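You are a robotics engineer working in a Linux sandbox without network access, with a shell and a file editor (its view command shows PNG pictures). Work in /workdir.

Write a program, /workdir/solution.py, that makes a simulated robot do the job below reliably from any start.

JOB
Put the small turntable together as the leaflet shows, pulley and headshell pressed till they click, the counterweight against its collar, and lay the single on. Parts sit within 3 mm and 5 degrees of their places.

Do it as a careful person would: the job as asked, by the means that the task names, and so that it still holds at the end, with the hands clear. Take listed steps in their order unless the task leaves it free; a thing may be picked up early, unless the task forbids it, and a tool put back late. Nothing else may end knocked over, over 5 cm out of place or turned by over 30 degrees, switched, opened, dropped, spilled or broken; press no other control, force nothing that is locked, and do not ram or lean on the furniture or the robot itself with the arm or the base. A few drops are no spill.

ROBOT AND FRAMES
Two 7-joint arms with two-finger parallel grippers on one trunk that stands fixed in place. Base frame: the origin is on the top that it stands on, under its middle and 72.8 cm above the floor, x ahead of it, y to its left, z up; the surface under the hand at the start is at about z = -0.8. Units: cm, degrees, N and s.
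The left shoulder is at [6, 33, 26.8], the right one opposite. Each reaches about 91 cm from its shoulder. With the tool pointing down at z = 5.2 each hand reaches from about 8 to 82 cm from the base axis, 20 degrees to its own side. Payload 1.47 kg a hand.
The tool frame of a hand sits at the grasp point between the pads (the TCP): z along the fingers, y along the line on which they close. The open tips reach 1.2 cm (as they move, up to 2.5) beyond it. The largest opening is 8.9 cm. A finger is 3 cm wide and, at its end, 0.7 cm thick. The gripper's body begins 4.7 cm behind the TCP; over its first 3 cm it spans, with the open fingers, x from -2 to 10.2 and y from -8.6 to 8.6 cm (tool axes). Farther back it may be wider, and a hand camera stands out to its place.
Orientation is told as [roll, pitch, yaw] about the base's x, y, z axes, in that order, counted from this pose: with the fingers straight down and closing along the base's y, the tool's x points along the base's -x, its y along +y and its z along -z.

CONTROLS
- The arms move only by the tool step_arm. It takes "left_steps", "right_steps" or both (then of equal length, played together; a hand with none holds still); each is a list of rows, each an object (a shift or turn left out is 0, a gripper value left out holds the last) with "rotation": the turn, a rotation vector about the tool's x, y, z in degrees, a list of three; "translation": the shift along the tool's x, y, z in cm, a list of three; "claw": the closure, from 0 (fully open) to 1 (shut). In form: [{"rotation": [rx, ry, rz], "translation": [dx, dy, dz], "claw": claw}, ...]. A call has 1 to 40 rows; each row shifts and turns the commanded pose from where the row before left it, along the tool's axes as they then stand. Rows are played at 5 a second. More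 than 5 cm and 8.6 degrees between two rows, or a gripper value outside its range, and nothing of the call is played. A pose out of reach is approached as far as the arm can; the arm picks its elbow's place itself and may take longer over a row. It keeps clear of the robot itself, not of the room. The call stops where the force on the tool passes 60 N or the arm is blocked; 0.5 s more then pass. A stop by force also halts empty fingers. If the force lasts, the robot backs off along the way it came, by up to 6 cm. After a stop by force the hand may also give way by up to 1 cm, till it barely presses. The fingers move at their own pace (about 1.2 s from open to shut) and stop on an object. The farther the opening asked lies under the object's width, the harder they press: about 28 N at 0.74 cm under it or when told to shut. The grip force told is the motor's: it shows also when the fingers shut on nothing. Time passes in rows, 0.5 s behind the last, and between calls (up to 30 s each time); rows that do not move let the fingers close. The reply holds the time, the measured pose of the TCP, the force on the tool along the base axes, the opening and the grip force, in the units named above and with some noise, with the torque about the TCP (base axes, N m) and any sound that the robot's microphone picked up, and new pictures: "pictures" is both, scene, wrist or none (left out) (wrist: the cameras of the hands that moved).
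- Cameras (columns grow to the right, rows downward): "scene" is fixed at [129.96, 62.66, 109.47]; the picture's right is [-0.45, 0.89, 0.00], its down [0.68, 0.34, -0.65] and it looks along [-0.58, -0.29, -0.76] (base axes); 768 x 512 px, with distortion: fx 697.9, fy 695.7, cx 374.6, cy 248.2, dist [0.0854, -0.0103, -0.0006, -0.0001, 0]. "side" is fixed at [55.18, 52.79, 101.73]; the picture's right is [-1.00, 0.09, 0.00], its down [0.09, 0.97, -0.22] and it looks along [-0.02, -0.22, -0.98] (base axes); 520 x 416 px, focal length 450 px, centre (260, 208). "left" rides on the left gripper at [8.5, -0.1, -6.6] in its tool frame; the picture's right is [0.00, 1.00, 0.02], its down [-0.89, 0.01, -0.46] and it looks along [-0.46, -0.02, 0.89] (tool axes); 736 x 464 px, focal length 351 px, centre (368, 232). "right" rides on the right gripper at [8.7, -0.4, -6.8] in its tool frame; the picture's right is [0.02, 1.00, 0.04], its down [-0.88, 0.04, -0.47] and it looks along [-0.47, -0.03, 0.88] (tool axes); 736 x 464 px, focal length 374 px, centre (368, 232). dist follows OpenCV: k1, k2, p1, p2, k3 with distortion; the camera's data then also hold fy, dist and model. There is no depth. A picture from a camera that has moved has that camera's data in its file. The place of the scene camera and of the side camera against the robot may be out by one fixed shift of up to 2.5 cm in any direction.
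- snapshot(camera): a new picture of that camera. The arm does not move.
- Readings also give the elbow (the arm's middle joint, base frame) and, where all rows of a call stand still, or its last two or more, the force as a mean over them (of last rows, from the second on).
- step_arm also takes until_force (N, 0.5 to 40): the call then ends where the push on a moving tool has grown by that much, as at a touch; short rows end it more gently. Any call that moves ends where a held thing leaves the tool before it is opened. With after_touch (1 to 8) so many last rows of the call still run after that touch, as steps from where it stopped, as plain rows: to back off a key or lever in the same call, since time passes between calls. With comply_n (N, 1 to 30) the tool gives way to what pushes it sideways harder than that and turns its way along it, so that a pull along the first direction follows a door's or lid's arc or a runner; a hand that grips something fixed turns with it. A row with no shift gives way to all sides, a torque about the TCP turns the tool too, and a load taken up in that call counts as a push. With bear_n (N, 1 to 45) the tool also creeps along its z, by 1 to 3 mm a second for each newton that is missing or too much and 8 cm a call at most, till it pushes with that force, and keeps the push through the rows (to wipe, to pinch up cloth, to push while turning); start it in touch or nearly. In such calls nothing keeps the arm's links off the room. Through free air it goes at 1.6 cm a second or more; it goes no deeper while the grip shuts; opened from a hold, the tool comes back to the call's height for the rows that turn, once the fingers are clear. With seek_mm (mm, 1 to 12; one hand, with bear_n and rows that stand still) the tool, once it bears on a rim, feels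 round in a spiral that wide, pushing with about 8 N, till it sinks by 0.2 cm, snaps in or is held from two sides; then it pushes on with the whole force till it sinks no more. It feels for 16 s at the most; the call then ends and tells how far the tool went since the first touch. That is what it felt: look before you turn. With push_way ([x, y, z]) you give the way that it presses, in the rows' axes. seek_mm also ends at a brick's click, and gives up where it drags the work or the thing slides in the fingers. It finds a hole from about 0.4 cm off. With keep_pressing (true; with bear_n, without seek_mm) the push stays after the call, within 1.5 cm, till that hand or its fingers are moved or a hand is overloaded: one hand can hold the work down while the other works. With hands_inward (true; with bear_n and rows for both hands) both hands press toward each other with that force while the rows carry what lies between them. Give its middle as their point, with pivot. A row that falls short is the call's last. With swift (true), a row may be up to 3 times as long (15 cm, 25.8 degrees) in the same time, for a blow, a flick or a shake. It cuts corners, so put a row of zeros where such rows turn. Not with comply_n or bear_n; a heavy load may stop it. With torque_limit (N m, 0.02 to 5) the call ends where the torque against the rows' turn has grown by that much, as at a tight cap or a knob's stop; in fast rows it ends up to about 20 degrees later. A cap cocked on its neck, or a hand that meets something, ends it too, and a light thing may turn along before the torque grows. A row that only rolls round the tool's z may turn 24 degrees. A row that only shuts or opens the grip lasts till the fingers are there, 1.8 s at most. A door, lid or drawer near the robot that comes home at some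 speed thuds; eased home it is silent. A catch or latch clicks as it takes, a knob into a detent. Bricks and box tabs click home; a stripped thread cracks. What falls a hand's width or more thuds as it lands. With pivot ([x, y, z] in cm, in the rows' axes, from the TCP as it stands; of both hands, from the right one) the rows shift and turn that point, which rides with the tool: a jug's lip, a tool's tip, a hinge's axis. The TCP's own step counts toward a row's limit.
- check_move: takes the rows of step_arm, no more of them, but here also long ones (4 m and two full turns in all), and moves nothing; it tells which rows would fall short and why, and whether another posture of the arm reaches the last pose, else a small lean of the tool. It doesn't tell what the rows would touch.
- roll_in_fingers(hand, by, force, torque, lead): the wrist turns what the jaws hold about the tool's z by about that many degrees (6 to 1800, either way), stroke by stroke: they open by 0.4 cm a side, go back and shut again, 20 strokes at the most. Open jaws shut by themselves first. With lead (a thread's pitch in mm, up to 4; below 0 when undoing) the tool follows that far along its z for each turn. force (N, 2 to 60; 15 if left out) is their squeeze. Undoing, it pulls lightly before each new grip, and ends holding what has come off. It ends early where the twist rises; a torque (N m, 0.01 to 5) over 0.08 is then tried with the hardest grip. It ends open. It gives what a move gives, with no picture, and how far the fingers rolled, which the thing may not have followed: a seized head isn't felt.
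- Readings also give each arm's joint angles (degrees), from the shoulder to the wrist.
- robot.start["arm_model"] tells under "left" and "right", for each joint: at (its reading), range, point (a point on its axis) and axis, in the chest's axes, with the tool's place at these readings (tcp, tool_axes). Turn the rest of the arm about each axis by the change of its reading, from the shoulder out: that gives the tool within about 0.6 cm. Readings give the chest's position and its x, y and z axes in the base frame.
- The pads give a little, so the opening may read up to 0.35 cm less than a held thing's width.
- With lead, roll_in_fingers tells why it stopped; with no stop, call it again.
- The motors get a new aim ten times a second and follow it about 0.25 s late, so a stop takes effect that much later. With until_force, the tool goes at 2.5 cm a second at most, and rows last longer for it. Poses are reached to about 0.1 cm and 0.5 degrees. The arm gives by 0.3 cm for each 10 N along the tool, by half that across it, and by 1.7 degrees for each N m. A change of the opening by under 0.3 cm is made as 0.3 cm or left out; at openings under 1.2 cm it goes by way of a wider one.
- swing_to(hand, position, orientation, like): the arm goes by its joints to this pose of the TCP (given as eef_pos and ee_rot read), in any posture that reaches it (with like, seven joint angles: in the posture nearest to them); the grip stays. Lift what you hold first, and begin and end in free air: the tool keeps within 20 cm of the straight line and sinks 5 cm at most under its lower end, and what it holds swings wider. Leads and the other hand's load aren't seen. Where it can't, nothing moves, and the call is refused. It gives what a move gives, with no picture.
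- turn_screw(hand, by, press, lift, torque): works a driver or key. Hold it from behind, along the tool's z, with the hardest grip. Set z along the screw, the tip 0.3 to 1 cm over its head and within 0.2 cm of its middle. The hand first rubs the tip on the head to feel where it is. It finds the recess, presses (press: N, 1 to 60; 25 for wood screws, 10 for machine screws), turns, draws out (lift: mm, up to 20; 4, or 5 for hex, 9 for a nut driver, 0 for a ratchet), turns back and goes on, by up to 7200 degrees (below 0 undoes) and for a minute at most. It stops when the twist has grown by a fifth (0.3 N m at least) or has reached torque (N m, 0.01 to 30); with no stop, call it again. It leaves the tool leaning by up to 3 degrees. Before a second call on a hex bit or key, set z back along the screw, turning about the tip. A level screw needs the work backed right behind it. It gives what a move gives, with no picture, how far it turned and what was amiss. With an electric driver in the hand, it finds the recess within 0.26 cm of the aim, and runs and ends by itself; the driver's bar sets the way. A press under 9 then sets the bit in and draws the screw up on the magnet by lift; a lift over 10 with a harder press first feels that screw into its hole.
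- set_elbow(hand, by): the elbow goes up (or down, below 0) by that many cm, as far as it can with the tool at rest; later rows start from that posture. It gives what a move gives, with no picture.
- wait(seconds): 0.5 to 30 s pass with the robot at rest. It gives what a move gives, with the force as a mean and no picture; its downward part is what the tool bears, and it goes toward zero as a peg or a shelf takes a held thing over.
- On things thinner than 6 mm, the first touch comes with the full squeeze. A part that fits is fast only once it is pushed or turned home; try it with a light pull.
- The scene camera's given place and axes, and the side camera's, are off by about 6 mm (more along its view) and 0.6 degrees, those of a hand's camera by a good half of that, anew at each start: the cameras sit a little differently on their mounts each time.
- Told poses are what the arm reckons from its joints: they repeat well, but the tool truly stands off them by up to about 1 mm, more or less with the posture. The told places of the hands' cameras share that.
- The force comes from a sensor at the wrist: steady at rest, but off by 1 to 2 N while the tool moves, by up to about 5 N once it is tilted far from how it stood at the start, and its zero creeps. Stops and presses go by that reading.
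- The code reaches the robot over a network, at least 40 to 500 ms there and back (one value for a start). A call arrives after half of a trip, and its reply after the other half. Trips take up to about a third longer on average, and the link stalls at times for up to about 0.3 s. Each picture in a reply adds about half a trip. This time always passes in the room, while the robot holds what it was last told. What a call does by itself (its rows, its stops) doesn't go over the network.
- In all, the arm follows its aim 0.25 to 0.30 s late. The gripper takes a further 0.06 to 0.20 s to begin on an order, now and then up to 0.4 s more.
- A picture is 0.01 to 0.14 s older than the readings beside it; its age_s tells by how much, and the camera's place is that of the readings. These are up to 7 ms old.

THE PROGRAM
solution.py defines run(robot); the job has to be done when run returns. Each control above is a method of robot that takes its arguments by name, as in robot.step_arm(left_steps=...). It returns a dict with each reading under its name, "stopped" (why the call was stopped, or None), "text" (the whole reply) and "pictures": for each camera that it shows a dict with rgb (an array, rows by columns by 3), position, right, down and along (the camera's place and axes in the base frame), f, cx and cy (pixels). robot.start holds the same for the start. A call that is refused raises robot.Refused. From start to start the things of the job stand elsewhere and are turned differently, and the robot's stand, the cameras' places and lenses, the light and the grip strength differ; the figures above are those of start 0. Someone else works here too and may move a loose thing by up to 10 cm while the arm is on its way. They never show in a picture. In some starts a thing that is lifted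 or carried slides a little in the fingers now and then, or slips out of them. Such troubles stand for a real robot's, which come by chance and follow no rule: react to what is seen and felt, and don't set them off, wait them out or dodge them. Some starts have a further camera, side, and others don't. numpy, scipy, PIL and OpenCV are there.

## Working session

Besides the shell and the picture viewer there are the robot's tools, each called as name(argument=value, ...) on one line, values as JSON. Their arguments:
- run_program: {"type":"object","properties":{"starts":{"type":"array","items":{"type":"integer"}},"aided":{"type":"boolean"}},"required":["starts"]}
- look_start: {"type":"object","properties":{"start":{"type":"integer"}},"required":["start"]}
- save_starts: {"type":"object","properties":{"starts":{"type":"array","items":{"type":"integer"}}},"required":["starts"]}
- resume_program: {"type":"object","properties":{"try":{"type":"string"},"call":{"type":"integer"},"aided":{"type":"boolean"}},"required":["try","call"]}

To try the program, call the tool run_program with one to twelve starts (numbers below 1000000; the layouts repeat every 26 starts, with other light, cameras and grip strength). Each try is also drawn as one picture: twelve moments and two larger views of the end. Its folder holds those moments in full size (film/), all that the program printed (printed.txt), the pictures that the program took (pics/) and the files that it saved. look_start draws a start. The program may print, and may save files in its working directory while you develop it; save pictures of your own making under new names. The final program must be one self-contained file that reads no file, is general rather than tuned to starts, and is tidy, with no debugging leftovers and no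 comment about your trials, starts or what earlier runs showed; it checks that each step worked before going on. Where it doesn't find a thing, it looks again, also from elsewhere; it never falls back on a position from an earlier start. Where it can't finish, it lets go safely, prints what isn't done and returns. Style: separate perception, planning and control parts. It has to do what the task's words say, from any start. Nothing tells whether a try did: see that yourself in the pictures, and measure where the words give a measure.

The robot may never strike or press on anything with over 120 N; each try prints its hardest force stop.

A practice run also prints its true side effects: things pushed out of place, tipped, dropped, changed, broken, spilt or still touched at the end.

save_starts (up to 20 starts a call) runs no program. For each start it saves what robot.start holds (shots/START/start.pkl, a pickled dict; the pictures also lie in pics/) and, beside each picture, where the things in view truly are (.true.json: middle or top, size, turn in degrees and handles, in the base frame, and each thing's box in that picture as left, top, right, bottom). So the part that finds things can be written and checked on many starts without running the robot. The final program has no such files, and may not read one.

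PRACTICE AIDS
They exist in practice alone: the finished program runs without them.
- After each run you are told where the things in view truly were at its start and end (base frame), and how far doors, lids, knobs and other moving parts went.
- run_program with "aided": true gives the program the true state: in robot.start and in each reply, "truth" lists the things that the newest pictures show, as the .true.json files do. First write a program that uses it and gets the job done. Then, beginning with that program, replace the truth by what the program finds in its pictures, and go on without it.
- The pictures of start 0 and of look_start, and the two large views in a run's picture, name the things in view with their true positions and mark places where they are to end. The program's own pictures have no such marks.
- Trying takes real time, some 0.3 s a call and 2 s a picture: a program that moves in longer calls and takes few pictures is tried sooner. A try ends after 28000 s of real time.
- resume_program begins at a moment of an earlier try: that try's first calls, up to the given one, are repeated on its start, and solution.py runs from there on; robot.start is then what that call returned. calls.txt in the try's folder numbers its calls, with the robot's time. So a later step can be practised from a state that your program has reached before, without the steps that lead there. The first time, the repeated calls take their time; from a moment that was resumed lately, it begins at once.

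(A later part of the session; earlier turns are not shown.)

```bash
cd /workdir && ls && ls src && wc -l src/*.py && cat src/32_parts.py
```

```text
build.sh
dev
ev.sh
lg.sh
mont.py
ph.py
pics
runs
shots
solution.py
src
start0
sum.sh
tbl.py
00_head.py
10_solids.py
12_models.py
20_vision.py
30_search.py
32_parts.py
34_layout.py
40_kinematics.py
42_views.py
45_grasps.py
47_handling.py
60_arm.py
70_cell.py
80_job.py
   100 src/00_head.py
   191 src/10_solids.py
   182 src/12_models.py
   286 src/20_vision.py
    64 src/30_search.py
   251 src/32_parts.py
    89 src/34_layout.py
   207 src/40_kinematics.py
    65 src/42_views.py
   188 src/45_grasps.py
   209 src/47_handling.py
   187 src/60_arm.py
   200 src/70_cell.py
   410 src/80_job.py
  2629 total
DIRECTIONS = 8


def edge_maps(view):
    """For each edge direction, how clearly such an edge lies at or next to each pixel."""
    if view.maps is None:
        dx, dy = (cv2.Sobel(view.smooth, cv2.CV_32F, *order, scale=1 / 8)
                  for order in ((1, 0), (0, 1)))
        xx, xy, yy = (np.einsum("ijk,ijk->ij", a, b) for a, b in ((dx, dx), (dx, dy), (dy, dy)))
        grain = max(2.0, 2 * np.sqrt(np.percentile(xx + yy, 30)))
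        maps = []
        for x, y, _ in (toward(180 * k / DIRECTIONS).tolist() for k in range(DIRECTIONS)):
            across = np.sqrt(np.abs(x * x * xx + 2 * x * y * xy + y * y * yy))
            clear = across - 1.5 * np.sqrt(np.abs(xx + yy - across ** 2)) - grain
            for side in (-1, 1):
                step = np.array([[1, 0, side * x], [0, 1, side * y]])
                clear *= across >= cv2.warpAffine(across, step, across.shape[::-1])
            clear = (255 * np.sqrt(np.clip(clear / 8, 0, 1))).astype(np.uint8)
            maps.append(cv2.GaussianBlur(cv2.dilate(clear, np.ones((3, 3))), (0, 0), 0.8))
        view.maps = np.array(maps)
    return view.maps


def floor_under(points, bodies):
    """The height and the paint of whatever lies under each point."""
    eye = points.mean(0) + 2000 * Z
    rays = unit(points - eye)
    depth, paints = cast(eye, rays, bodies)
    return eye[2] + np.minimum(depth, 2100) * rays[:, 2], paints


def ramp(value, none, full):
    return np.clip((value - none) / (full - none), 0, 1)


def likeness(paint, rgb, deck):
    """How much colours look like a paint, in a camera that shows the deck with the given hues."""
    red, yellow, light = np.moveaxis(hues(rgb) - np.float32(deck), -1, 0)
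    if paint in ("brass", "yellow"):
        return ramp(yellow, 0.08, 0.2)
    if paint == "teal":
        return ramp(red, -0.15, -0.35)
    grey = ramp(red + 1.5 * yellow, 0.27, 0.1) * ramp(red, -0.4, -0.25) * ramp(light, -0.5, -0.35)
    grey *= ramp(np.abs(red) + np.abs(yellow) + np.abs(light), -0.03, 0.12)
    if paint == "black":
        glare = 0.3 * grey
        return np.maximum(ramp(light, -0.22, -0.36) * ramp(red, 0.3, 0.15), glare)
    return grey


def in_sight(view, points, border=3):
    clear = np.isinf(cast(view.eye, unit(points - view.eye), view.fingers)[0])
    return clear & view.shows(view.project(points), border)


def likely_spots(name, views, known, centre, reach, count):
    """Places near the centre where all views show a patch of the part's paint and size."""
    body = laid(name, ATTITUDES[name][0][0], ORIGIN, 0)
    radius = np.sort(body.solids[0].half)[1:].mean()
    grid = level_grid(centre, reach, 0.6)
    points = grid.reshape(-1, 3)
    floors, paints = floor_under(points, known)
    points[:, 2] = floors + body.middle[2]
    alike = (paints == body.solids[0].paint).reshape(grid.shape[:2]).astype(np.float32)
    unexplained = cv2.blur(alike, (5, 5)).ravel() < 0.15
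    total, seen = np.zeros(len(points)), np.full(len(points), 0.7)
    for view in views:
        paint = likeness(body.solids[0].paint, view.smooth, view.mount.deck)
        size = radius * view.focal[0] / (view.eye[2] - centre[2])
        inner, outer = (cv2.blur(paint, (int(share * size) | 1,) * 2) for share in (1.8, 4.5))
        shown = in_sight(view, points)
        total += shown * sample(inner - 0.9 * outer, view.project(grid)).ravel()
        seen += shown
    scores, spots = total / seen * unexplained * (paints != ""), []
    while len(spots) < count and scores.max() > 0.05:
        spots.append(points[scores.argmax()])
        scores[np.linalg.norm((points - spots[-1])[:, :2], axis=1) < 1.2 + radius] = 0
    return spots


def slide_over(body, views, reach):
    """Slides the body sideways to where the pictures have most edges along its own."""
    offsets = level_grid(ORIGIN, reach, 0.2).reshape(-1, 3)
    found, total = np.zeros(len(offsets)), 10.0
    for view in views:
        points, normals, weights = visible_edges(body, view.eye)
        chosen = slice(None, None, 1 + len(points) // 60)
        points, normals, weights = points[chosen], normals[chosen], weights[chosen]
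        pixels = view.project(points)
        along = view.project(points + 0.01 * unit(np.cross(normals, points - view.eye))) - pixels
        layers = np.rint((heading(along.T) + 90) * DIRECTIONS / 180).astype(int) % DIRECTIONS
        moves = view.project(body.middle + offsets) - view.project(body.middle)
        places = np.clip(np.rint(pixels + moves[:, None]), 0, view.size - 1).astype(int)
        found += edge_maps(view)[layers, places[..., 1], places[..., 0]] @ weights / 255
        total += weights.sum()
    return found.max() / total, body.at(shift(offsets[found.argmax()]) @ body.frame)


def nearest_views(views, point, count=4):
    showing = [view for view in views if in_sight(view, np.array([point]), 15)[0]]
    return sorted(showing, key=lambda view: -view.scale(point))[:count]


def core(body):
    """Points well inside the body's main solid."""
    solid = body.solids[0]
    return carry(body.frame @ solid.frame, list(product((-0.6, 0, 0.6), repeat=3)) * solid.half)


def colours_of(body, paint, view, others=()):
    """The colours that a view shows where the middle of the body should have a paint."""
    points = core(body)
    rays, pixels = unit(points - view.eye), view.project(points)
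    depth, paints = cast(view.eye, rays, [body])
    cover, _ = cast(view.eye, rays, apart_from(body, [*others, *view.fingers]))
    shown = (paints == paint) & (depth < cover)
    return sample(view.smooth, pixels[None])[0][shown & view.shows(pixels)]


def belief(body, views, others):
    """How well the views confirm the body at its pose, by its edges and its paint."""
    paints = ["black", "yellow"] if body.name == "headshell" else [body.solids[0].paint]
    alike = sum(likeness(paint, colours_of(body, paint, view, others), view.mount.deck).sum()
                for paint, view in product(paints, views))
    return edge_support(body, views, others) * ramp(alike / len(views), 0, 6)


def lowest(body):
    return carry(body.frame, skin(body.solids))[:, 2].min()


def laid(name, rotation, spot, floor):
    """The part in an attitude with its middle over a spot and its lowest point on the floor."""
    body = model(name, rotation)
    return body.at(shift((*(spot - body.middle)[:2], floor - lowest(body))) @ rotation)


def attitudes(tilts, step=15, axis=Y):
    return [turn(Z, yaw) @ turn(axis, tilt) for tilt in tilts for yaw in range(0, 360, step)]


# The attitudes in which each part can lie, the likelier ones first.
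ATTITUDES = {
    "pulley": ([pose()], attitudes([90], 30)[:6], attitudes([45], 45)),
    "idler": ([pose()], attitudes([22], 45), attitudes([90])),
    "hub": ([pose()], attitudes([34, 60, 90, 137], 20)),
    "adaptor": ([pose()], attitudes([20], 45), attitudes([90])),
    "counterweight": (attitudes([90])[:12], [pose()]),
    "headshell": (attitudes([0]), attitudes([90, -60, 165], axis=X)),
}


def squared(body, views, known):
    """A loose part that seems nearly square to the floor, fitted as resting on it."""
    for square in (Z, -Z, body.up * (1, 1, 0)):
        if angle_between(body.up, square) < 22 / max(body.extent, 2):
            body = body.at(aligning(body.up, square, body.middle) @ body.frame)
            sunk = np.median(floor_under(core(body), apart_from(body, known))[0]) - lowest(body)
            if -0.25 < sunk < 0.9:
                body = body.at(shift(sunk * Z) @ body.frame)
                return fit(body, views, RESTING, known, (3, 2, 1.5))
            return fit(body, views, LEVEL, known, (2, 1.5))
    return body


def right_way_round(body, views):
    """The pulley, end for end if its bore shows on the other face; other parts as they are."""
    agreement = 0.0
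    for view in views if body.name == "pulley" else ():
        facing = unit(view.eye - body.middle) @ body.up
        face = carry(body.frame @ shift(PULLEY_HEIGHT * (facing > 0) * Z),
                     [[radius * toward(angle) for angle in range(0, 360, 45)]
                      for radius in (0.13, 0.45)])
        if abs(facing) > 0.35 and in_sight(view, face[1]).all():
            middle, rim = sample(view.smooth, view.project(face)).sum(2) + 1
            bored = np.abs(np.log(middle / np.median(rim))).max() > 0.35
            agreement += (-1 if bored else 1) * (facing * view.scale(body.middle)) ** 3
    return body.at(body.frame @ turn(X, 180, PULLEY_HEIGHT / 2 * Z)) if agreement < 0 else body


def rests(body, known):
    """Whether the body touches something known without lying inside it."""
    outer, inner = (np.min([other.distance(points) for other in known], axis=0)
                    for points in (carry(body.frame, skin(body.solids)), core(body)))
    return outer.min() < 0.6 and np.mean(inner < 0) < 0.2


def likeliest(guesses, views, known, count):
    """Fits the guesses that slide best onto the pictures; gives the best, and the belief in it."""
    slid = sorted((slide_over(guess, views, 1.8) for guess in guesses), key=lambda pair: -pair[0])
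    best, best_belief = None, 0
    for score, guess in slid[:count]:
        if score > 0.2:
            body = squared(fit(guess, views, FREE, known, (4, 3, 3, 2, 1.5)), views, known)
            body = right_way_round(body, views)
            plausible = rests(body, known) and len(nearest_views(views, body.middle)) > 1
            trust = belief(body, views, known) * plausible
            if trust > best_belief:
                best, best_belief = body, trust
    return best, best_belief


def find_small_part(name, views, known, centre, reach):
    """The part at the pose that the views confirm best; None if none is likely."""
    spots = likely_spots(name, views, known, centre, reach, 10)
    trials = sorted(product(range(len(spots)), range(len(ATTITUDES[name]))), key=sum)
    best, best_belief, best_spot = None, LIKELY, None
    for index, tier in trials:
        spot, near = spots[index], nearest_views(views, spots[index])
        if len(near) < 2 or (best_belief > SURE and index != best_spot):
            continue
        floors, _ = floor_under(level_grid(spot, 1.5, 0.75).reshape(-1, 3), known)
        levels, counts = np.unique(floors.round(1), return_counts=True)
        body, trust = likeliest([laid(name, attitude, spot, floor) for floor in levels[counts > 5]
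                                 for attitude in ATTITUDES[name][tier]], near, known, 3)
        if trust * 0.95 ** tier > best_belief:
            best, best_belief, best_spot = body, trust * 0.95 ** tier, index
    return best


def tube_sightings(view, size):
    """Rays to both ends of each long straight edge that sets out from something black."""
    grey = cv2.cvtColor(view.rgb, cv2.COLOR_RGB2GRAY)
    lines = cv2.createLineSegmentDetector().detect(grey)[0].reshape(-1, 2, 2)
    lines = np.r_[lines, lines[:, ::-1]]
    spans = lines[:, 1] - lines[:, 0]
    black = cv2.blur(likeness("black", view.smooth, view.mount.deck), (int(size) | 1,) * 2)
    rooted = sample(black, lines[None, :, 0] - size * unit(spans))[0] > 0.4
    return view.rays(lines[rooted & (np.linalg.norm(spans, axis=1) > 3 * size)])


def find_tone_arm(name, views, known, centre, reach):
    """The tone arm, however it lies, from where two views agree on its tube."""
    sightings = [(view.eye, rays) for view in views
                 for rays in tube_sightings(view, view.focal[0] / (view.eye - centre)[2])]
    tubes = []
    for (eye, rays), (other_eye, other_rays) in combinations(sightings, 2):
        normal = np.cross(*other_rays)
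        root, end = eye + rays * ((other_eye - eye) @ normal / (rays @ normal + 1e-12))[:, None]
        if (np.linalg.norm(np.cross(root - other_eye, other_rays[0])) < 1
                and 3 < np.linalg.norm(end - root) < TUBE_END
                and np.all(np.abs(root - centre) < (reach, reach, 12))):
            tube = shift(root) @ aligning(X, end - root)
            if all(np.any(np.array(separation(tube, other)) > (0.5, 2)) for other in tubes):
                tubes.append(tube)
    fits = [likeliest([model(name, tube @ turn(X, roll) @ shift(-TUBE - 1.1 * X))
                       for roll in range(0, 360, 30)], nearest_views(views, tube[:3, 3]), known, 2)
            for tube in tubes]
    return max([(None, LIKELY), *fits], key=lambda pair: pair[1])[0]
```

```bash
cd /workdir && cat /tmp/s5.py && cat dev/off.py && cat dev/ed.py && ls runs | tail -20; git log --oneline 2>/dev/null | head
```

```text
exec(open('/workdir/dev/off.py').read())
from PIL import Image
a=state_of('049','offer','headshell');a.V=None
m=Mount();m.correction=a.corr;m.deck=a.deck
def pv(n):
    j=json.load(open(f'/workdir/runs/048_start15/pics/{n}_left.json'));j['rgb']=np.array(Image.open(f'/workdir/runs/048_start15/pics/{n}_left.png').convert('RGB'))
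    return View(j,m)
V=[pv(n) for n in (290,292,294)];C=[pv(n) for n in (298,316)]
K=a.S.others('headshell')
h=find_small_part('headshell',V,K,np.array([42,40,0.]),16);print(h.middle,h.up,belief(h,V,K))
for c in C:
    b=squared(best_fit(h,[c],(1,1,.2,3,3,10),K)[0],[c],K);print(b.middle,b.up,edge_support(b,[c],K),belief(b,[c],K))
import sys;sys.path.insert(0,'/workdir/dev')
from lib import *
import pickle,json,glob,time
from viz import overlay,fit_dims
from rect import tile,rect
exec(open('/workdir/dev/dbg.py').read().split('VIEWLOG=[]')[0])
STARTS=sorted(int(p.split('/')[-2]) for p in glob.glob('/workdir/shots/*/start.pkl'))
def truth(s):
    T={}
    for f in glob.glob(f'/workdir/shots/{s}/pics/*.true.json'):
        for t in json.load(open(f))['things']: T[t['name']]=t
    return T
def load(s):
    return pickle.load(open(f'/workdir/shots/{s}/start.pkl','rb')),from_truth(truth(s).values())
def views_of(run,mount=None):
    f=glob.glob(f'/workdir/runs/{run}*/log.pkl')[0];V,extra=pickle.load(open(f,'rb'));out=[]
    for p,c,fs in V:
        m=mount or Mount()
        if not mount: m.correction=c
        if not isinstance(p['rgb'],np.ndarray) or p['rgb'].ndim<3: p['rgb']=cv2.imdecode(np.asarray(p['rgb']),1)
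        out.append(View(p,m,[Body(n,hand_solids(o)[:k],fr) if n in('fingers','hand') else model(n,fr) for n,fr,o,k in fs]))
    return out,extra
SURVEYS=(0,27,2,3,31,6,58,7,8,9,11,38)
def survey_of(s):
    m=Mount();raw,_=pickle.load(open(f'/workdir/runs/009_start{s}/log.pkl','rb'))
    V=[View({**p,'rgb':cv2.imdecode(p['rgb'],1)},m,[Body(n,hand_solids(o)[:k],fr) for n,fr,o,k in fs]) for p,c,fs in raw[-9:-1]]
    m.correction,bs=pickle.load(open('/workdir/dev/survey.pkl','rb'))[s];S=Scene();S.put(*[model(*b) for b in bs])
    m.deck=np.median(hues(np.concatenate([main_colours(S["plinth"],v) for v in V])),0);return V,S
def state_of(run,tag,name,nth=0):
    V,ST=views_of(run);st=[s for s in ST if s[1].startswith(tag) and s[2]==name][nth]
    S=Scene();S.put(*[model(n,f) for n,f in st[3] if n!='table']);S.assembled=st[4]
    start=pickle.load(open('/workdir/shots/0/start.pkl','rb'))
    class A: pass
    a=A();a.n=st[0];a.held=st[5] and model(*st[5]);a.aim,a.tool,a.corr,a.deck,a.rcorr,a.rtool=st[6:12]
    a.chain=Chain(start,'left');a.rchain=Chain(start,'right');a.V=V;a.S=S
    a.obst=lambda *ig:Obstacles([model('mast',pose()),model('pillar',shift((6,33,0))),*S.others(*ig),Body('hand',hand_solids(8.9),a.rtool),model('leaflet',S['board'].frame)])
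    return a
def why(a,name,part,grasp):
    bodies=[*a.S.others(name),Body('hand',hand_solids(8.9),a.rtool),model('leaflet',a.S['board'].frame)]
    path=grasp.path(part)
    g=min((min(Obstacles([b]).gaps(carry(f,hand_skin(grasp.opening)),2).min() for f in path),b.name) for b in bodies)
    q=a.chain.posture(path[0])
    return '%s %.2f q%s %s'%(g[1],g[0],None if q is None else q.round().astype(int),'' if q is None else round(a.chain.trace(path,q),1))
def sub(p,*pairs):
    import glob
    p=glob.glob('/workdir/src/'+p+'*')[0] if p.isdigit() else p
    s=open(p).read()
    for a,b in zip(pairs[::2],pairs[1::2]):
        assert s.count(a)==1,(p,a,s.count(a));s=s.replace(a,b)
    open(p,'w').write(s)
042_start139
042_start140
043_start130
043_start141
043_start142
043_start156
044_start156
045_start156
046_start156
047_start157
047_start158
047_start159
047_start160
047_start161
047_start162
047_start163
048_start13
048_start14
048_start15
049_start15
```

```bash
cd /workdir && cat src/00_head.py src/12_models.py src/34_layout.py
```

```text
"""Assembles the small turntable in the order of its leaflet and lays the single on.

Lengths are in cm, angles in degrees, forces in N; poses are 4 x 4 matrices in the base frame.
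The file has five parts: geometry, models, perception, planning and control.
"""

from contextlib import contextmanager, nullcontext, suppress
from copy import copy
from dataclasses import dataclass, field, replace
from functools import lru_cache
from itertools import combinations, product

import cv2
import numpy as np
from scipy.optimize import least_squares
from scipy.spatial.transform import Rotation

# ======================================================================================
# Geometry
# ======================================================================================

X, Y, Z = np.eye(3)


def unit(v):
    v = np.asarray(v, float)
    return v / np.maximum(np.linalg.norm(v, axis=-1, keepdims=True), 1e-12)


def pose(rotation=None, position=(0, 0, 0)):
    result = np.eye(4)
    if rotation is not None:
        result[:3, :3] = rotation
    result[:3, 3] = position
    return result


def shift(vector):
    return pose(None, vector)


def rotation_of(vector):
    """Rotation matrix of a rotation vector in degrees."""
    return cv2.Rodrigues(np.radians(np.asarray(vector, float)))[0]


def vector_of(rotation):
    """Rotation vector in degrees of a rotation matrix or pose."""
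    return Rotation.from_matrix(rotation[:3, :3]).as_rotvec(degrees=True)


def turn(axis, angle, about=(0, 0, 0)):
    rotation = rotation_of(unit(axis) * angle)
    return pose(rotation, about - rotation @ about)


def inverse(frame):
    return np.linalg.inv(frame)


def carry(frame, points):
    """Points given in a frame, expressed in that frame's parent."""
    return np.asarray(points, float) @ frame[:3, :3].T + frame[:3, 3]


def heading(vector):
    return np.degrees(np.arctan2(vector[1], vector[0]))


def toward(angle):
    return np.array([np.cos(np.radians(angle)), np.sin(np.radians(angle)), 0.0])


def wrapped(angle):
    return (angle + 180) % 360 - 180


def angle_between(a, b):
    return np.degrees(np.arccos(np.clip(unit(a) @ unit(b), -1, 1)))


def aligning(a, b, about=(0, 0, 0)):
    """The shortest turn that takes direction a to direction b."""
    axis = np.cross(a, b)
    if np.linalg.norm(axis) < 1e-9:
        axis = np.cross(a, Y if abs(unit(a)[1]) < 0.9 else X)
    return turn(axis, angle_between(a, b), about)


def between(start, end, share):
    """The pose at a share of the straight way from start to end."""
    rotation = rotation_of(share * vector_of(end @ inverse(start))) @ start[:3, :3]
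    return pose(rotation, start[:3, 3] + share * (end[:3, 3] - start[:3, 3]))


def separation(a, b):
    """Distance and angle between two poses."""
    return np.linalg.norm(a[:3, 3] - b[:3, 3]), np.linalg.norm(vector_of(inverse(a) @ b))


ORIGIN = np.zeros(3)

# Seats in the plinth's frame, whose origin lies under its middle.
DECK = 4.2
BEARING = np.array([-3.5, 0.0, 5.6])
IDLER_POST = np.array([-6.91, -2.39, 5.9])
MOTOR = np.array([-8.77, -3.69, 5.6])
ARM_POST = np.array([9.5, 6.2, 6.8])
ARM_REST = np.array([9.5, -2.8, 0.0])

# The tone arm's frame: origin under its pivot, x along the tube toward the headshell.
TUBE = np.array([0.0, 0.0, 2.4])
COLLAR_FACE, STUB_END, TUBE_END, PLUG_END = -1.6, -4.0, 11.2, 12.0

# The hub's frame has its origin under its disc; the headshell's lies in its socket's mouth.
HUB_HEIGHT, SHAFT_LENGTH, SPINDLE_TOP = 1.6, 1.5, 3.7
PLATTER_HEIGHT, PULLEY_HEIGHT = 1.0, 1.4
HEADSHELL_FOOT, HEADSHELL_NOSE = -1.25, 4.16
FINGER_LIFT = np.array([(3.0, 0.75, 0.22), (3.0, 1.5, 0.38), (3.0, 2.1, 0.8)])

# Holders in the board's frame, whose origin lies in the middle of its top.
BOARD_HALF, BOARD_HEIGHT = np.array([39.0, 15.0]), 0.9
PLATTER_STAND = np.array([-24.2, -3.8, 2.2])
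SINGLE_STAND = np.array([25.8, -3.8, 2.5])
ARM_STAND = np.array([-36.2, -2.9, 2.6])
HUB_STAND = np.array([20.45, 11.2, 1.6])
CRADLE = np.array([-10.9, 11.2, 0.0])
STAND_RADIUS = 3.0


def post(top, radius, paint, foot=DECK, **options):
    return Rod(top, Z, (foot - top[2], 0), radius, paint, **options)


SOLIDS = {
    "plinth": (
        Block((-13, -9.5, 4.1), (13, 9.5, DECK), "cream"),
        Block((-13.5, -10, 0), (13.5, 10, 4.1), "wood", traced=False),
        post(BEARING, 0.9, "brass"),
        Spot(BEARING, Z, 0.43, "hole"),
        post(IDLER_POST, 0.6, "steel"),
        Rod(IDLER_POST, Z, (-0.2, 1.1), 0.25, "steel", 0.12),
        post(MOTOR, 1.0, "black"),
        Rod(MOTOR, Z, (-0.2, 1.0), 0.2, "steel", 0.1),
        post(ARM_POST, 1.4, "black", DECK - 0.15, bevel=0.15),
        Rod(ARM_POST, Z, (-0.2, 1.9), 0.4, "steel", 0.15),
        Block(ARM_REST + (-0.5, -0.5, DECK), ARM_REST + (0.5, 0.5, 8.2), "black"),
        Block(ARM_REST + (-0.9, -0.5, 8.0), ARM_REST + (0.9, 0.5, 9.8), "black", traced=False),
    ),
    "pulley": (
        Rod(ORIGIN, Z, (0, PULLEY_HEIGHT), 0.7, "brass", 0.1),
        Spot(ORIGIN, -Z, 0.25, "hole"),
    ),
    "idler": (
        Rod(ORIGIN, Z, (0, 1.0), 1.5, "black", 0.08),
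        Spot(Z, Z, 0.8, "white"),
        Spot(Z, Z, 0.26, "hole"),
    ),
    "hub": (
        Rod(ORIGIN, Z, (0, HUB_HEIGHT), 2.6, "steel", 0.08),
        Rod(ORIGIN, Z, (1.3, SPINDLE_TOP), 0.35, "steel", 0.2),
        Rod(ORIGIN, Z, (-SHAFT_LENGTH, 0.2), 0.4, "steel", 0.1),
    ),
    "platter": (
        Rod(ORIGIN, Z, (0, PLATTER_HEIGHT), 7.5, "teal", 0.08),
        Spot(PLATTER_HEIGHT * Z, Z, 0.38, "hole"),
    ),
    "tone arm": (
        Rod(ORIGIN, Z, (0, 3.0), 1.1, "black", 0.1),
        Rod(TUBE, X, (0, TUBE_END), 0.4, "steel"),
        Rod(TUBE, X, (TUBE_END - 0.2, PLUG_END), 0.25, "brass", 0.1),
        Rod(TUBE, X, (COLLAR_FACE, 0), 0.6, "black"),
        Rod(TUBE, X, (STUB_END, 0), 0.35, "steel", 0.1),
    ),
    "counterweight": (
        Rod(ORIGIN, Z, (-0.8, 0.8), 1.2, "brass", 0.08),
        Spot(0.8 * Z, Z, 0.39, "hole"),
        Spot(-0.8 * Z, -Z, 0.39, "hole"),
    ),
    "headshell": (
        Block((1.0, -0.79, 0.07), (HEADSHELL_NOSE, 0.79, 0.33), "black"),
        Rod(ORIGIN, X, (0, 1.2), 0.55, "black"),
        Block((1.68, -0.7, HEADSHELL_FOOT), (3.88, 0.7, 0.07), "yellow", 0.05),
        *(Rod(a, unit(b - a), (0, 0.77), 0.11, "steel")
          for a, b in zip(FINGER_LIFT, FINGER_LIFT[1:])),
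    ),
    "adaptor": (
        Rod(ORIGIN, Z, (0, 1.4), 1.85, "steel", 0.08),
        Spot(1.4 * Z, Z, 0.39, "hole"),
    ),
    "single": (
        Rod(ORIGIN, Z, (0, 0.18), 8.75, "black"),
        Spot(0.18 * Z, Z, 4.33, "orange"),
        Spot(0.18 * Z, Z, 1.9, "hole"),
    ),
    "board": (
        Block((*-BOARD_HALF + 0.4, -0.05), (*BOARD_HALF - 0.4, 0), "red"),
        Block((*-BOARD_HALF, -BOARD_HEIGHT), (*BOARD_HALF, -0.06), "wood", traced=False),
        post(PLATTER_STAND, STAND_RADIUS, "wood", 0, traced=False),
        Rod(PLATTER_STAND, Z, (0, 0.8), 0.3, "wood", traced=False),
        post(SINGLE_STAND, STAND_RADIUS, "wood", 0, traced=False),
        Rod(SINGLE_STAND, Z, (0, 0.6), 1.8, "wood"),
        post(ARM_STAND, 1.4, "wood", 0),
        Rod(ARM_STAND, Z, (0, 1.9), 0.4, "wood", traced=False),
        Block(ARM_STAND + (-0.9, 8.3, -2.6), ARM_STAND + (0.9, 9.3, 3.0), "wood", traced=False),
        post(HUB_STAND, 1.3, "wood", 0),
        Block(CRADLE + (-1.5, -1.1, 0), CRADLE + (-1.1, 1.1, 0.55), "wood"),
        Block(CRADLE + (1.1, -1.1, 0), CRADLE + (1.5, 1.1, 0.55), "wood"),
    ),
    "table": (Block((-52, -19, -5), (52, 28, -BOARD_HEIGHT), "wood", traced=False),),
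    "pillar": (Rod(ORIGIN, Z, (-1, 34), 6.5, "white", traced=False),),
    "mast": (Rod(ORIGIN, Z, (-1, 100), 4.0, "black", traced=False),),
    "anything": (Block((-40, -16, 0), (40, 22, 11), "white", traced=False),),
    "leaflet": (Block((-45, -12, 0), (40, 0, 30), "white", traced=False,
                      frame=shift((0, -17, -BOARD_HEIGHT)) @ turn(X, 24)),
                Block((-45, -45, 0), (40, -29, 26), "white", traced=False)),
}


def model(name, frame):
    return Body(name, SOLIDS[name], frame)


class Scene:
    """What is known of the things: their poses, and which parts are on the plinth."""

    def __init__(self):
        self.bodies, self.last_seen, self.assembled = {}, {}, ["plinth"]

    def __getitem__(self, name):
        return self.bodies[name]

    def __contains__(self, name):
        return name in self.bodies

    def put(self, *bodies):
        for body in bodies:
            self.bodies[body.name], self.last_seen[body.name] = body, body.middle
            if body.name == "board":
                self.put(model("table", body.frame))

    def forget(self, name):
        self.bodies.pop(name, None)

    def others(self, *names):
        return [body for name, body in self.bodies.items() if name not in names]

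    def assembly(self):
        return joined([self[name] for name in self.assembled])

    def move_assembly(self, frame):
        change = frame @ inverse(self["plinth"].frame)
        self.put(*(self[name].at(change @ self[name].frame) for name in self.assembled))


MAX_OPENING = 8.89


def tip_reach(opening):
    """How far the fingertips stand beyond the TCP; they swing on 5.5 cm links."""
    return np.sqrt(5.5 ** 2 - (opening / 2 - 0.9) ** 2) - 3.0


@lru_cache(maxsize=None)
def hand_solids(opening):
    """The fingers (first six), then the knuckles, housing, camera and wrist, in the tool frame."""
    pad, tip = opening / 2, tip_reach(opening)
    knuckle = np.interp(opening, (0, 2.2, 5.3, MAX_OPENING), (5.1, 6.15, 7.5, 8.6))
    knuckle_z = np.interp(opening, (0, 2.2, 5.3, MAX_OPENING), (-4.0, -4.3, -5.1, -6.5))
    pieces = [((-1.5, pad, tip - 3.9), (1.5, pad + 0.65, tip)),
              ((-1.0, pad + 0.6, tip - 3.9), (1.0, pad + 1.35, tip - 1.15)),
              ((-1.7, pad + 0.3, -5.0), (1.7, pad + 1.8, tip - 3.9)),
              ((-1.5, pad + 1.5, -6.0), (1.5, pad + 3.0, tip - 5.4)),
              ((-1.0, 3.0, -8.0), (1.0, knuckle, knuckle_z))]
    boxes = [(np.multiply(low, (1, side, 1)), np.multiply(high, (1, side, 1)))
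             for low, high in pieces for side in (-1, 1)]
    boxes += [((-2.4, -5.15, -15), (3.9, 5.15, -4.7)), ((-5.8, -2.2, -15), (-2.0, 2.2, -7.8)),
              ((6.8, -2.6, -10.5), (12.0, 2.6, -5.6)), ((3.5, -1.0, -13), (8.0, 1.0, -9.0)),
              ((-4.0, -4.0, -30), (4.0, 4.0, -15))]
    return tuple(Block(low, high, "black", traced=False) for low, high in boxes)


PARTS = ("platter", "single", "tone arm", "hub", "adaptor", "headshell", "idler", "counterweight",
         "pulley")
STANDS = {"platter": shift(PLATTER_STAND), "single": shift(SINGLE_STAND),
          "tone arm": shift(ARM_STAND) @ turn(Z, 90)}


def find_plinth(assembly, views, centre, reach, freedom):
    """The plinth with what it carries; None if the views do not show it."""
    rough, _ = match_from_above(assembly, DECK, views, centre, reach, 0.5, range(0, 360, 4))
    guesses = [fit(rough.at(rough.frame @ turn(Z, flip)), views, freedom, (), FAR[1:])
               for flip in (0, 180)]
    supports = [edge_support(guess, views) for guess in guesses]
    return guesses[np.argmax(supports)] if max(supports) > LIKELY else None


def confirmed(body, views, known, freedom=FREE):
    """The loose part fitted anew near its pose; None if the views do not show it there."""
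    body = squared(best_fit(body, views, freedom, known)[0], views, known)
    body = right_way_round(body, views)
    return body if belief(body, views, known) > LIKELY else None


def rim_contrast(disc, views):
    """How much more of the disc's paint the views show just inside its rim than just outside."""
    rings = carry(disc.frame @ disc.solids[0].frame,
                  [[share * disc.extent * toward(angle) for angle in range(0, 360, 20)]
                   for share in (0.8, 1.2)])
    inner, outer = sum(likeness(disc.solids[0].paint, sample(view.smooth, view.project(rings)),
                                view.mount.deck) * view.shows(view.project(rings))
                       for view in views)
    return inner.sum() - outer.sum()


def find_disc(name, views, known, centre, reach):
    """A disc near the centre, at whichever height and lean the views agree on it."""
    levels = [match_from_above(model(name, pose()), 0.5, views, centre * (1, 1, 0) + height * Z,
                               reach, 0.5, [0])[0] for height in range(0, 12, 2)]
    guesses = sorted((disc.at(disc.frame @ attitude) for disc in levels
                      for attitude in (pose(), *attitudes([20, 40, 60], 30))),
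                     key=lambda guess: -rim_contrast(guess, views))
    fits = (confirmed(fit(guess, views, FREE, known, FAR[:2]), views, known)
            for guess in guesses[:8])
    return next(filter(None, fits), None)


def find_layout(views, centre):
    """The board, the plinth and the parts on stands; this also calibrates the views' camera."""
    calibrate_by_texture(views)
    board, _ = find_board(views, centre, 20)
    plinth = find_plinth(model("plinth", pose()), views, board.position, 25, LEVEL)
    if plinth is None:
        return [board]
    deck = np.concatenate([colours_of(plinth, "cream", view) for view in views])
    views[0].mount.deck = np.median(hues(deck), axis=0)
    board = board.at(shift((plinth.position - board.position) * Z) @ board.frame)
    board = fit(board, views, (2, 2, 0.1, 0, 0, 5), [plinth], FAR[1:])
    parts = [confirmed(model(name, board.frame @ stand), views, [board, plinth], LEVEL)
             for name, stand in STANDS.items()]
    return calibrate_by_edges(views, [board, plinth, *filter(None, parts)], LEVEL)


def reconsidered(body, views, known):
    """Like confirmed, but a small part is also tried in its other attitudes at that place."""
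    found = [confirmed(body, views, known)]
    if body.name in ATTITUDES:
        found.append(find_small_part(body.name, views, known, body.middle, 1.2))
    return max(filter(None, found), key=lambda guess: belief(guess, views, known), default=None)


def review(scene, names, views, centre, reach):
    """Checks the named parts that the views show, and searches near the centre for missing ones.

    The first is forgotten if it is not found; the others then still count as being in the way.
    """
    before = [scene[name] for name in names[1:] if name in scene]
    for name in names:
        near = nearest_views(views, scene[name].middle) if name in scene else []
        if len(near) > 1:
            check = reconsidered if name == names[0] else confirmed
            body = check(scene[name], near, scene.others(name))
            scene.put(body) if body else scene.forget(name)
    for name in names:
        if name not in scene:
            search = (find_small_part if name in ATTITUDES else
                      find_tone_arm if name == "tone arm" else find_disc)
            scene.put(*filter(None, [search(name, views, scene.others(), centre, reach)]))
    scene.put(*(body for body in before if body.name not in scene))
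```

```bash
cd /workdir && cat src/70_cell.py && sed -n 1,200p src/80_job.py
```

```text
# ======================================================================================
# Control: getting about and keeping track of things
# ======================================================================================


class Workbench:
    """The left arm, which works, the right one, which watches, and what they know of the scene."""

    # Points on the board to look at, and the wished side and lean of the camera.
    SURVEY = ((-27, 5, 0, -10), (-10, 10, 0, -10), (8, 10, 0, -15), (26, 10, 0, -25),
              (26, 10, 110, 0), (9, 11, 90, 0), (-9, 11, 90, 5), (-27, 9, 70, 0))
    ROUND = ((0, 10), (50, -25), (100, 10))
    CLEAR_HEIGHT, LOOKOUT_HEIGHT, BERTH = 24.0, 41.0, 2.0

    def __init__(self, robot):
        self.robot, self.scene = robot, Scene()
        self.arm, self.lookout = Arm(robot, "left"), Arm(robot, "right")
        self.trunk = [model("mast", pose()),
                      model("pillar", shift(self.arm.chain.shoulder * (1, 1, 0)))]

    @property
    def clicks(self):
        return self.arm.clicks + self.lookout.clicks

    def partner(self, arm):
        return self.arm if arm is self.lookout else self.lookout

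    def obstacles(self, *ignored, arm=None, wary=False):
        """What a hand must keep off; if wary, also wherever unseen things may stand."""
        zones = ["leaflet", "anything"] if wary else ["leaflet"]
        other = self.partner(arm)
        hand = other.body().at(other.tool @ shift(self.BERTH * Z))
        return Obstacles([*self.scene.others(*ignored), hand, other.limbs(), *self.trunk,
                          *(model(zone, self.scene["board"].frame) for zone in zones)])

    def travel(self, goal, arm=None, wary=False):
        """Takes a hand, by default the left, through free air to a pose."""
        arm, obstacles = arm or self.arm, self.obstacles(arm=arm, wary=wary)
        need(goal, "no pose is in reach")
        route = plan_route(arm.chain, arm.joints, arm.aim, goal, arm.riders(), obstacles)
        if route is None or arm.stuck:
            arm.rise_to(self.CLEAR_HEIGHT)
            above = self.scene["board"].position + self.CLEAR_HEIGHT * Z
            stage = plan_upright(arm.chain, obstacles, goal, above)
            arm.swing(goal if goal[2, 3] > self.CLEAR_HEIGHT else need(stage, "there is no way on"))
            route = plan_route(arm.chain, arm.joints, arm.aim, goal, arm.riders(), obstacles)
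        need(route, "there is no way on")
        while route:
            count = arm.chain.steady_stretch(route, arm.joints)
            arm.move(*route[:count])
            del route[:count]
            room, sway = obstacles.gaps(carry(arm.aim, arm.riders()), 3).min(), abs(arm.joints[2])
            if sway > 15 and room >= min(3, 0.6 + (sway / 30) ** 2):
                arm.raise_elbow()

    def back_off(self):
        """Draws the empty hand out from among the things and lets whatever moves come to rest."""
        arm = self.arm
        if arm.lost:
            self.scene.last_seen[arm.lost.name], arm.lost = arm.lost.middle, None
        if arm.squeezing and not arm.held:
            arm.tare()
            if arm.opening > 0.1:
                self.set_down()
        if not arm.held and self.obstacles().gaps(carry(arm.tool, arm.riders()), 2).min() < 2:
            arm.feel(shift(4 * unit(0.3 * Z - arm.tool[:3, 2])) @ arm.aim, force=15, pace=0.5)
        self.recall(self.lookout)
        self.robot.wait(seconds=2)

    def set_down(self):
        """Lowers whatever is in the fingers till it touches something, and lets go of it."""
        arm = self.arm
        arm.feel(shift((self.scene["board"].position - arm.aim[:3, 3]) * Z) @ arm.aim,
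                 force=3, pace=0.3)
        arm.open_to(arm.opening + 1)

    def view_of(self, point, distance, side, lean):
        arm = self.arm
        self.travel(plan_viewpoint(arm.chain, arm.camera, self.obstacles(wary=True), point,
                                   distance, side, lean), wary=True)
        if arm.opening < MAX_OPENING - 0.5:
            arm.open_to(MAX_OPENING)
        return arm.look()

    def sweep(self, variation):
        """Views of the whole board; each variation takes them from other places."""
        board, nudge = self.scene["board"].frame, (0, -8, 3)[variation % 3]
        return [self.view_of(carry(board, (x, y + nudge, 0)), 31 + min(variation, 4), side, lean)
                for x, y, side, lean in self.SURVEY]

    def find_work(self, variation):
        """Finds the board in the fixed cameras, then everything on it with the left hand's."""
        scene = self.scene
        if variation % 2 == 0 or "board" not in scene:
            views = [View(self.robot.snapshot(camera=camera)["pictures"][camera], Mount())
                     for camera in self.robot.start["pictures"] if camera != "right"]
            board, score = find_board(views, self.arm.chain.shoulder * Y / 3 + 50 * X, 50)
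            need(score > 0.25, "the board is not to be seen")
            scene.put(board)
        self.post_lookout()
        views = self.sweep(variation)
        self.arm.post = self.arm.aim
        scene.put(*find_layout(views, scene["board"].position))
        need("plinth" in scene, "the plinth is not to be seen")
        review(scene, PARTS, views, scene["board"].position, 48)
        self.post_lookout()
        landmarks = [scene[name] for name in ("board", "plinth", *STANDS) if name in scene]
        calibrate_by_edges([self.watch()], landmarks, np.zeros(6), FAR[2:], scene.others())

    def post_lookout(self):
        """Puts the right hand's camera over the leaflet, facing the plinth."""
        arm, board = self.lookout, self.scene["board"].frame
        goal = plan_lookout(arm.chain, arm.camera, arm.joints, Obstacles([model("leaflet", board)]),
                            *carry(board, [(-14, -30, 45), (0, -3, 6)]))
        arm.post = need(goal, "the right hand has no place to watch from")
        if separation(arm.aim, goal)[1] > 20:
            arm.rise_to(self.LOOKOUT_HEIGHT)
        arm.swing(goal)

    def recall(self, arm):
        """Brings an empty hand back to its post, if it is away and there is a way."""
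        for _ in range(2):
            if separation(arm.aim, arm.post)[0] > 1:
                with suppress(Setback, self.robot.Refused):
                    self.travel(arm.post, arm)
                    arm.open_to(MAX_OPENING)

    @contextmanager
    def plinth_held(self, pusher, way):
        """The pusher's partner bears on the deck meanwhile and braces it against the push's way.

        A stop of either hand relaxes both, so the pusher must not feel its way during the hold.
        """
        arm = self.partner(pusher)
        goal = plan_steadying(arm.chain, self.obstacles(arm=arm), self.scene["plinth"],
                              pusher.limbs())
        above = need(goal, "the other hand cannot reach the plinth") @ shift(-7 * Z)
        pusher.ease()
        arm.open_to(0)
        try:
            self.travel(above, arm)
            arm.tare()
            need(arm.feel(goal @ shift(0.6 * Z), force=4, pace=0.4), "the deck is not to be felt")
            need(separation(arm.tool, goal)[0] < 1.8, "the other hand met something")
            arm.press(unit(-Z - 0.22 * way), 37, 1)
            yield
        finally:
            pusher.ease()
            if arm.tool[2, 3] < above[2, 3]:
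                arm.move(arm.tool, above, pace=1.5)
            self.recall(arm)

    def watch(self):
        """A view from the lookout."""
        return self.lookout.look(self.arm.body(), *([self.arm.load()] if self.arm.held else []))

    def loose(self):
        """What is known but not part of the assembly."""
        return self.scene.others(*self.scene.assembled)

    def relocate_assembly(self):
        """Looks from the lookout whether board and plinth are in their places, else finds them."""
        views, assembly, board = [self.watch()], self.scene.assembly(), self.scene["board"]
        moved, support = best_fit(board, views, (0.7, 0.7, 0, 0, 0, 1), self.scene.others())
        if support > SURE and separation(moved.frame, board.frame)[0] > 0.35:
            self.scene.put(moved)
        if edge_support(assembly, views, self.loose(), 1.5) < SURE:
            found, support = wide_fit(assembly, views, SLIDING, self.loose())
            if support < LIKELY:
                found = find_plinth(assembly, views, assembly.position, 14, SLIDING) or assembly
            self.scene.move_assembly(found.frame)

    def track_assembly(self, views):
        """Fits the plinth and what it carries to close views."""
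        assembly, support = best_fit(self.scene.assembly(), views, (1, 1, 0.2, 0.2, 0.2, 3),
                                     self.loose())
        need(support > LIKELY, "the plinth is not where it was")
        self.scene.move_assembly(assembly.frame)

    def look_around(self, point, variation, distance=28):
        return [self.view_of(point, distance, side + (0, -40, 40)[variation % 3], lean)
                for side, lean in self.ROUND]

    def search(self, name, variation, close_views=()):
        """Looks for a part round where it was last, then over the whole board."""
        scene = self.scene
        names = [name, *(part for part in PARTS if part not in (name, *scene.assembled))]
        if name in scene.last_seen:
            spot = scene.last_seen[name] * (1, 1, 0)
            spot += floor_under(np.array([spot]), scene.others())[0].clip(-1) * Z
            views = self.look_around(spot, variation, 27 + model(name, pose()).extent)
            if scene["plinth"].distance(np.array([spot]))[0] < 6:
                with suppress(Setback):
                    self.track_assembly(views)
            review(scene, names, [*views, *close_views], spot, 16)
        if name not in scene:
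            review(scene, names, self.sweep(variation), scene["board"].position, 48)
        need(name in scene, "it is not to be seen")


# ======================================================================================
# Control: the job
# ======================================================================================


class Step:
    """Takes one part, fits it and checks that it sits."""

    NEAR_ENOUGH = 0.25
    # How far a part may have shifted and turned in the fingers.
    STEADY = (0.1, 0.05, 0.05, 0.05, 0.1, 0.1)
    PINCH_SLIDING = (0.5, 0.05, 0.3, 1, 6, 3)
    DISC_SLIDING = (1, 0, 1, 4, 0, 2)
    # How far it may lie off its seat once it is let go.
    SETTLING = (0.25, 0.25, 0.25, 1, 1, 2)

    def __init__(self, bench, fitting):
        self.bench, self.arm, self.scene = bench, bench.arm, bench.scene
        self.fitting, self.name = fitting, fitting.name
        self.spin, self.earlier_clicks = pose(), np.inf
        self.taken_at, self.as_it_lay, self.goes_in_grip = None, None, 0
        self.puzzling_views = []

    @property
    def clicked(self):
        return self.bench.clicks > self.earlier_clicks

    def attempt(self, number):
        """One go at the step, from whatever state the last one left."""
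        if number or self.name not in self.scene:
            self.take_stock(number)
        if not self.sits() and not self.wants_pressing():
            if not self.arm.held:
                self.take()
            if not self.engaged(self.arm.load()):
                self.offer()
            self.push_home()
            self.let_go()
        if self.wants_pressing():
            self.press_on()
        need(self.sits(), "it does not sit")
        if self.scene[self.name].is_round or self.clicked:
            self.scene.put(self.fitting.seated(self.scene))
        self.scene.assembled.append(self.name)

    def take_stock(self, number):
        self.bench.back_off()
        self.bench.relocate_assembly()
        self.goes_in_grip += 1
        if self.arm.held and self.goes_in_grip > 1:
            self.put_back()
        if not self.arm.held:
            views, self.puzzling_views = self.puzzling_views, []
            self.bench.search(self.name, number, views)

    def give_up(self, number):
        if self.arm.held and number == 0:
            self.put_back()
        elif self.arm.held:
            self.bench.set_down()
        self.bench.back_off()

    def still_sits(self, views):
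        """Whether a later look at the fitted part finds nothing amiss."""
        part, support = wide_fit(self.scene[self.name], views, self.SETTLING, self.scene.others())
        self.scene.put(part)
        return support > 0.3 and self.sits()

    def sits(self):
        """Whether the part is known to be in its seat, and has clicked if it should."""
        if self.name not in self.scene:
            return False
        part, seated = self.scene[self.name], self.fitting.seated(self.scene)
        if self.fitting.button:
            return self.clicked and self.engaged(part)
        to_go, aside = self.fitting.shortfall(self.scene, part)
        if not self.engaged(part) or max(to_go, aside) > self.NEAR_ENOUGH:
            return False
        askew = min(separation(twin.frame, seated.frame)[1] for twin in twins(self.fitting, part))
        if part.is_round:
            askew = min(angle_between(twin.up, seated.up) for twin in twins(self.fitting, part))
        return askew < 3 + 6 / part.extent ** 2

    def wants_pressing(self):
        """Whether the part is on its pin and has only to be pressed home."""
        return (self.fitting.button and not self.clicked
                and self.name in self.scene and self.engaged(self.scene[self.name]))

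    def engaged(self, part):
        """Whether the part is in line with its seat and already some way onto its pin."""
        to_go, aside = self.fitting.shortfall(self.scene, part)
        swing = angle_between(part.frame[:3, 0], self.fitting.seated(self.scene).frame[:3, 0])
        return (aside < 0.5 and -0.5 < to_go < self.fitting.travel - 0.3
                and (part.is_round or swing * part.extent < 22))

    def track_part(self, views):
        expected = self.scene[self.name]
        part = confirmed(expected, views, self.scene.others(), (1, 1, 0.2, 3, 3, 10))
        if not part or edge_support(part, views[-1:], self.scene.others()) < 0.3:
            self.puzzling_views = views[-1:]
            raise Setback("it is not where it was")
        self.scene.put(part)
        need(part.up @ expected.up > 0, "it lies the other way round")
        return part

    def look_closely(self, tool, part):
        arm = self.arm
        self.bench.travel(plan_close_look(arm.chain, arm.camera, self.bench.obstacles(),
                                          arm.riders(), tool, part))
        return arm.look()

    def take(self):
        """Picks the part up so that it can be fitted, turning it over first where need be."""
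        for _ in range(3):
            situation = self.arm.chain, self.bench.obstacles(self.name), self.scene, self.fitting
            plan = plan_picking(*situation)
            if plan:
                return self.pick(*plan)
            if self.fitting.is_disc:
                self.slew(need(plan_slewing(*situation), "there is no way to grasp it"))
            else:
                self.turn_over(*need(plan_turning(*situation), "there is no way to grasp it"))
            self.bench.search(self.name, 0)
        raise Setback("it will not lie right")

    def turn_over(self, grasp, goal):
        self.pick(self.scene[self.name], grasp)
        self.bench.travel(shift(2 * Z) @ goal)
        self.scene.last_seen[self.name] = self.arm.load().middle
        self.bench.set_down()
        self.arm.move(self.arm.aim @ shift(-4 * Z), pace=1)

    def slew(self, path):
        arm = self.arm
        arm.open_to(0)
        self.bench.travel(shift(3 * Z) @ path[0])
        arm.tare()
        arm.feel(shift(-Z) @ path[0], force=3, pace=0.2)
        sunk = shift((arm.aim[2, 3] - path[0][2, 3] - 0.15) * Z)
        arm.feel(*(sunk @ tool for tool in path), force=8, pace=0.3)
        arm.move(shift(3.5 * Z) @ arm.aim, pace=0.5)

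    def pick(self, part, grasp):
        arm, bench = self.arm, self.bench
        self.scene.put(part)
        arm.open_to(max(grasp.opening, 4))
        views = [self.look_closely(grasp.path(part)[1], part)]
        part = self.track_part(views)
        arm.open_to(grasp.opening)
        bench.travel(grasp.path(part)[0])
        part = self.track_part([*views, arm.look()])
        hover, *path = grasp.path(part)
        arm.settle(hover, hover[:3, 2], 0.06)
        if arm.feel(*path, force=7, pace=0.4):
            need(separation(arm.tool, path[-1])[0] < 0.25, "the fingers met something")
            arm.move(shift(0.15 * Z) @ arm.aim)
        arm.grip(part, grasp)
        self.scene.forget(self.name)
        self.taken_at, self.goes_in_grip = arm.aim, 0
        grounding = shift((self.scene["board"].position[2] - lowest(part)) * Z)
        self.as_it_lay = inverse(arm.tool) @ grounding @ part.frame
        from_seat = inverse(self.fitting.seated(self.scene).frame) @ part.frame
        self.spin = turn(Z, heading(from_seat[:3, 0]))
        if not self.engaged(part):
            arm.move(grasp.lifted(arm.aim), pace=1, spin=4)

    def put_back(self):
        """Lets go of the part: on its pin if it is on, else where it was taken from."""
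        arm = self.arm
        if not self.engaged(arm.load()):
            self.bench.travel(shift(3 * Z) @ self.taken_at)
            arm.feel(self.taken_at, force=4, pace=0.2)
        self.scene.put(model(self.name, arm.load().frame))
        self.release()

    def release(self):
        arm = self.arm
        arm.open_to(arm.opening + self.fitting.slack)
        arm.move(arm.aim @ shift(-4 * Z), pace=1)

    def goal(self, gap):
        return self.fitting.tool_at(self.scene, self.spin, self.arm.held.frame, gap)

    def plan_spin(self):
        arm = self.arm
        spin, _ = plan_placing(arm.chain, self.bench.obstacles(), self.scene, self.fitting,
                               arm.held.frame, arm.opening)
        self.spin = need(spin, "it cannot be fitted as it is held")

    def measure_load(self, view, freedom):
        """Fits the part in the fingers, as having stayed put unless it has plainly slid."""
        load, support = best_fit(self.arm.load(), [view], self.STEADY, self.scene.others())
        slid = wide_fit(self.arm.load(), [view], freedom, self.scene.others())
        if slid[1] > support + 0.08 or self.fitting.is_disc:
            load, support = slid
        need(support > 0.3, "it is not to be made out in the fingers")
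        self.arm.correct_load(load)
        view.fingers = [*apart_from(load, view.fingers), load]

    def watch_assembly(self):
```

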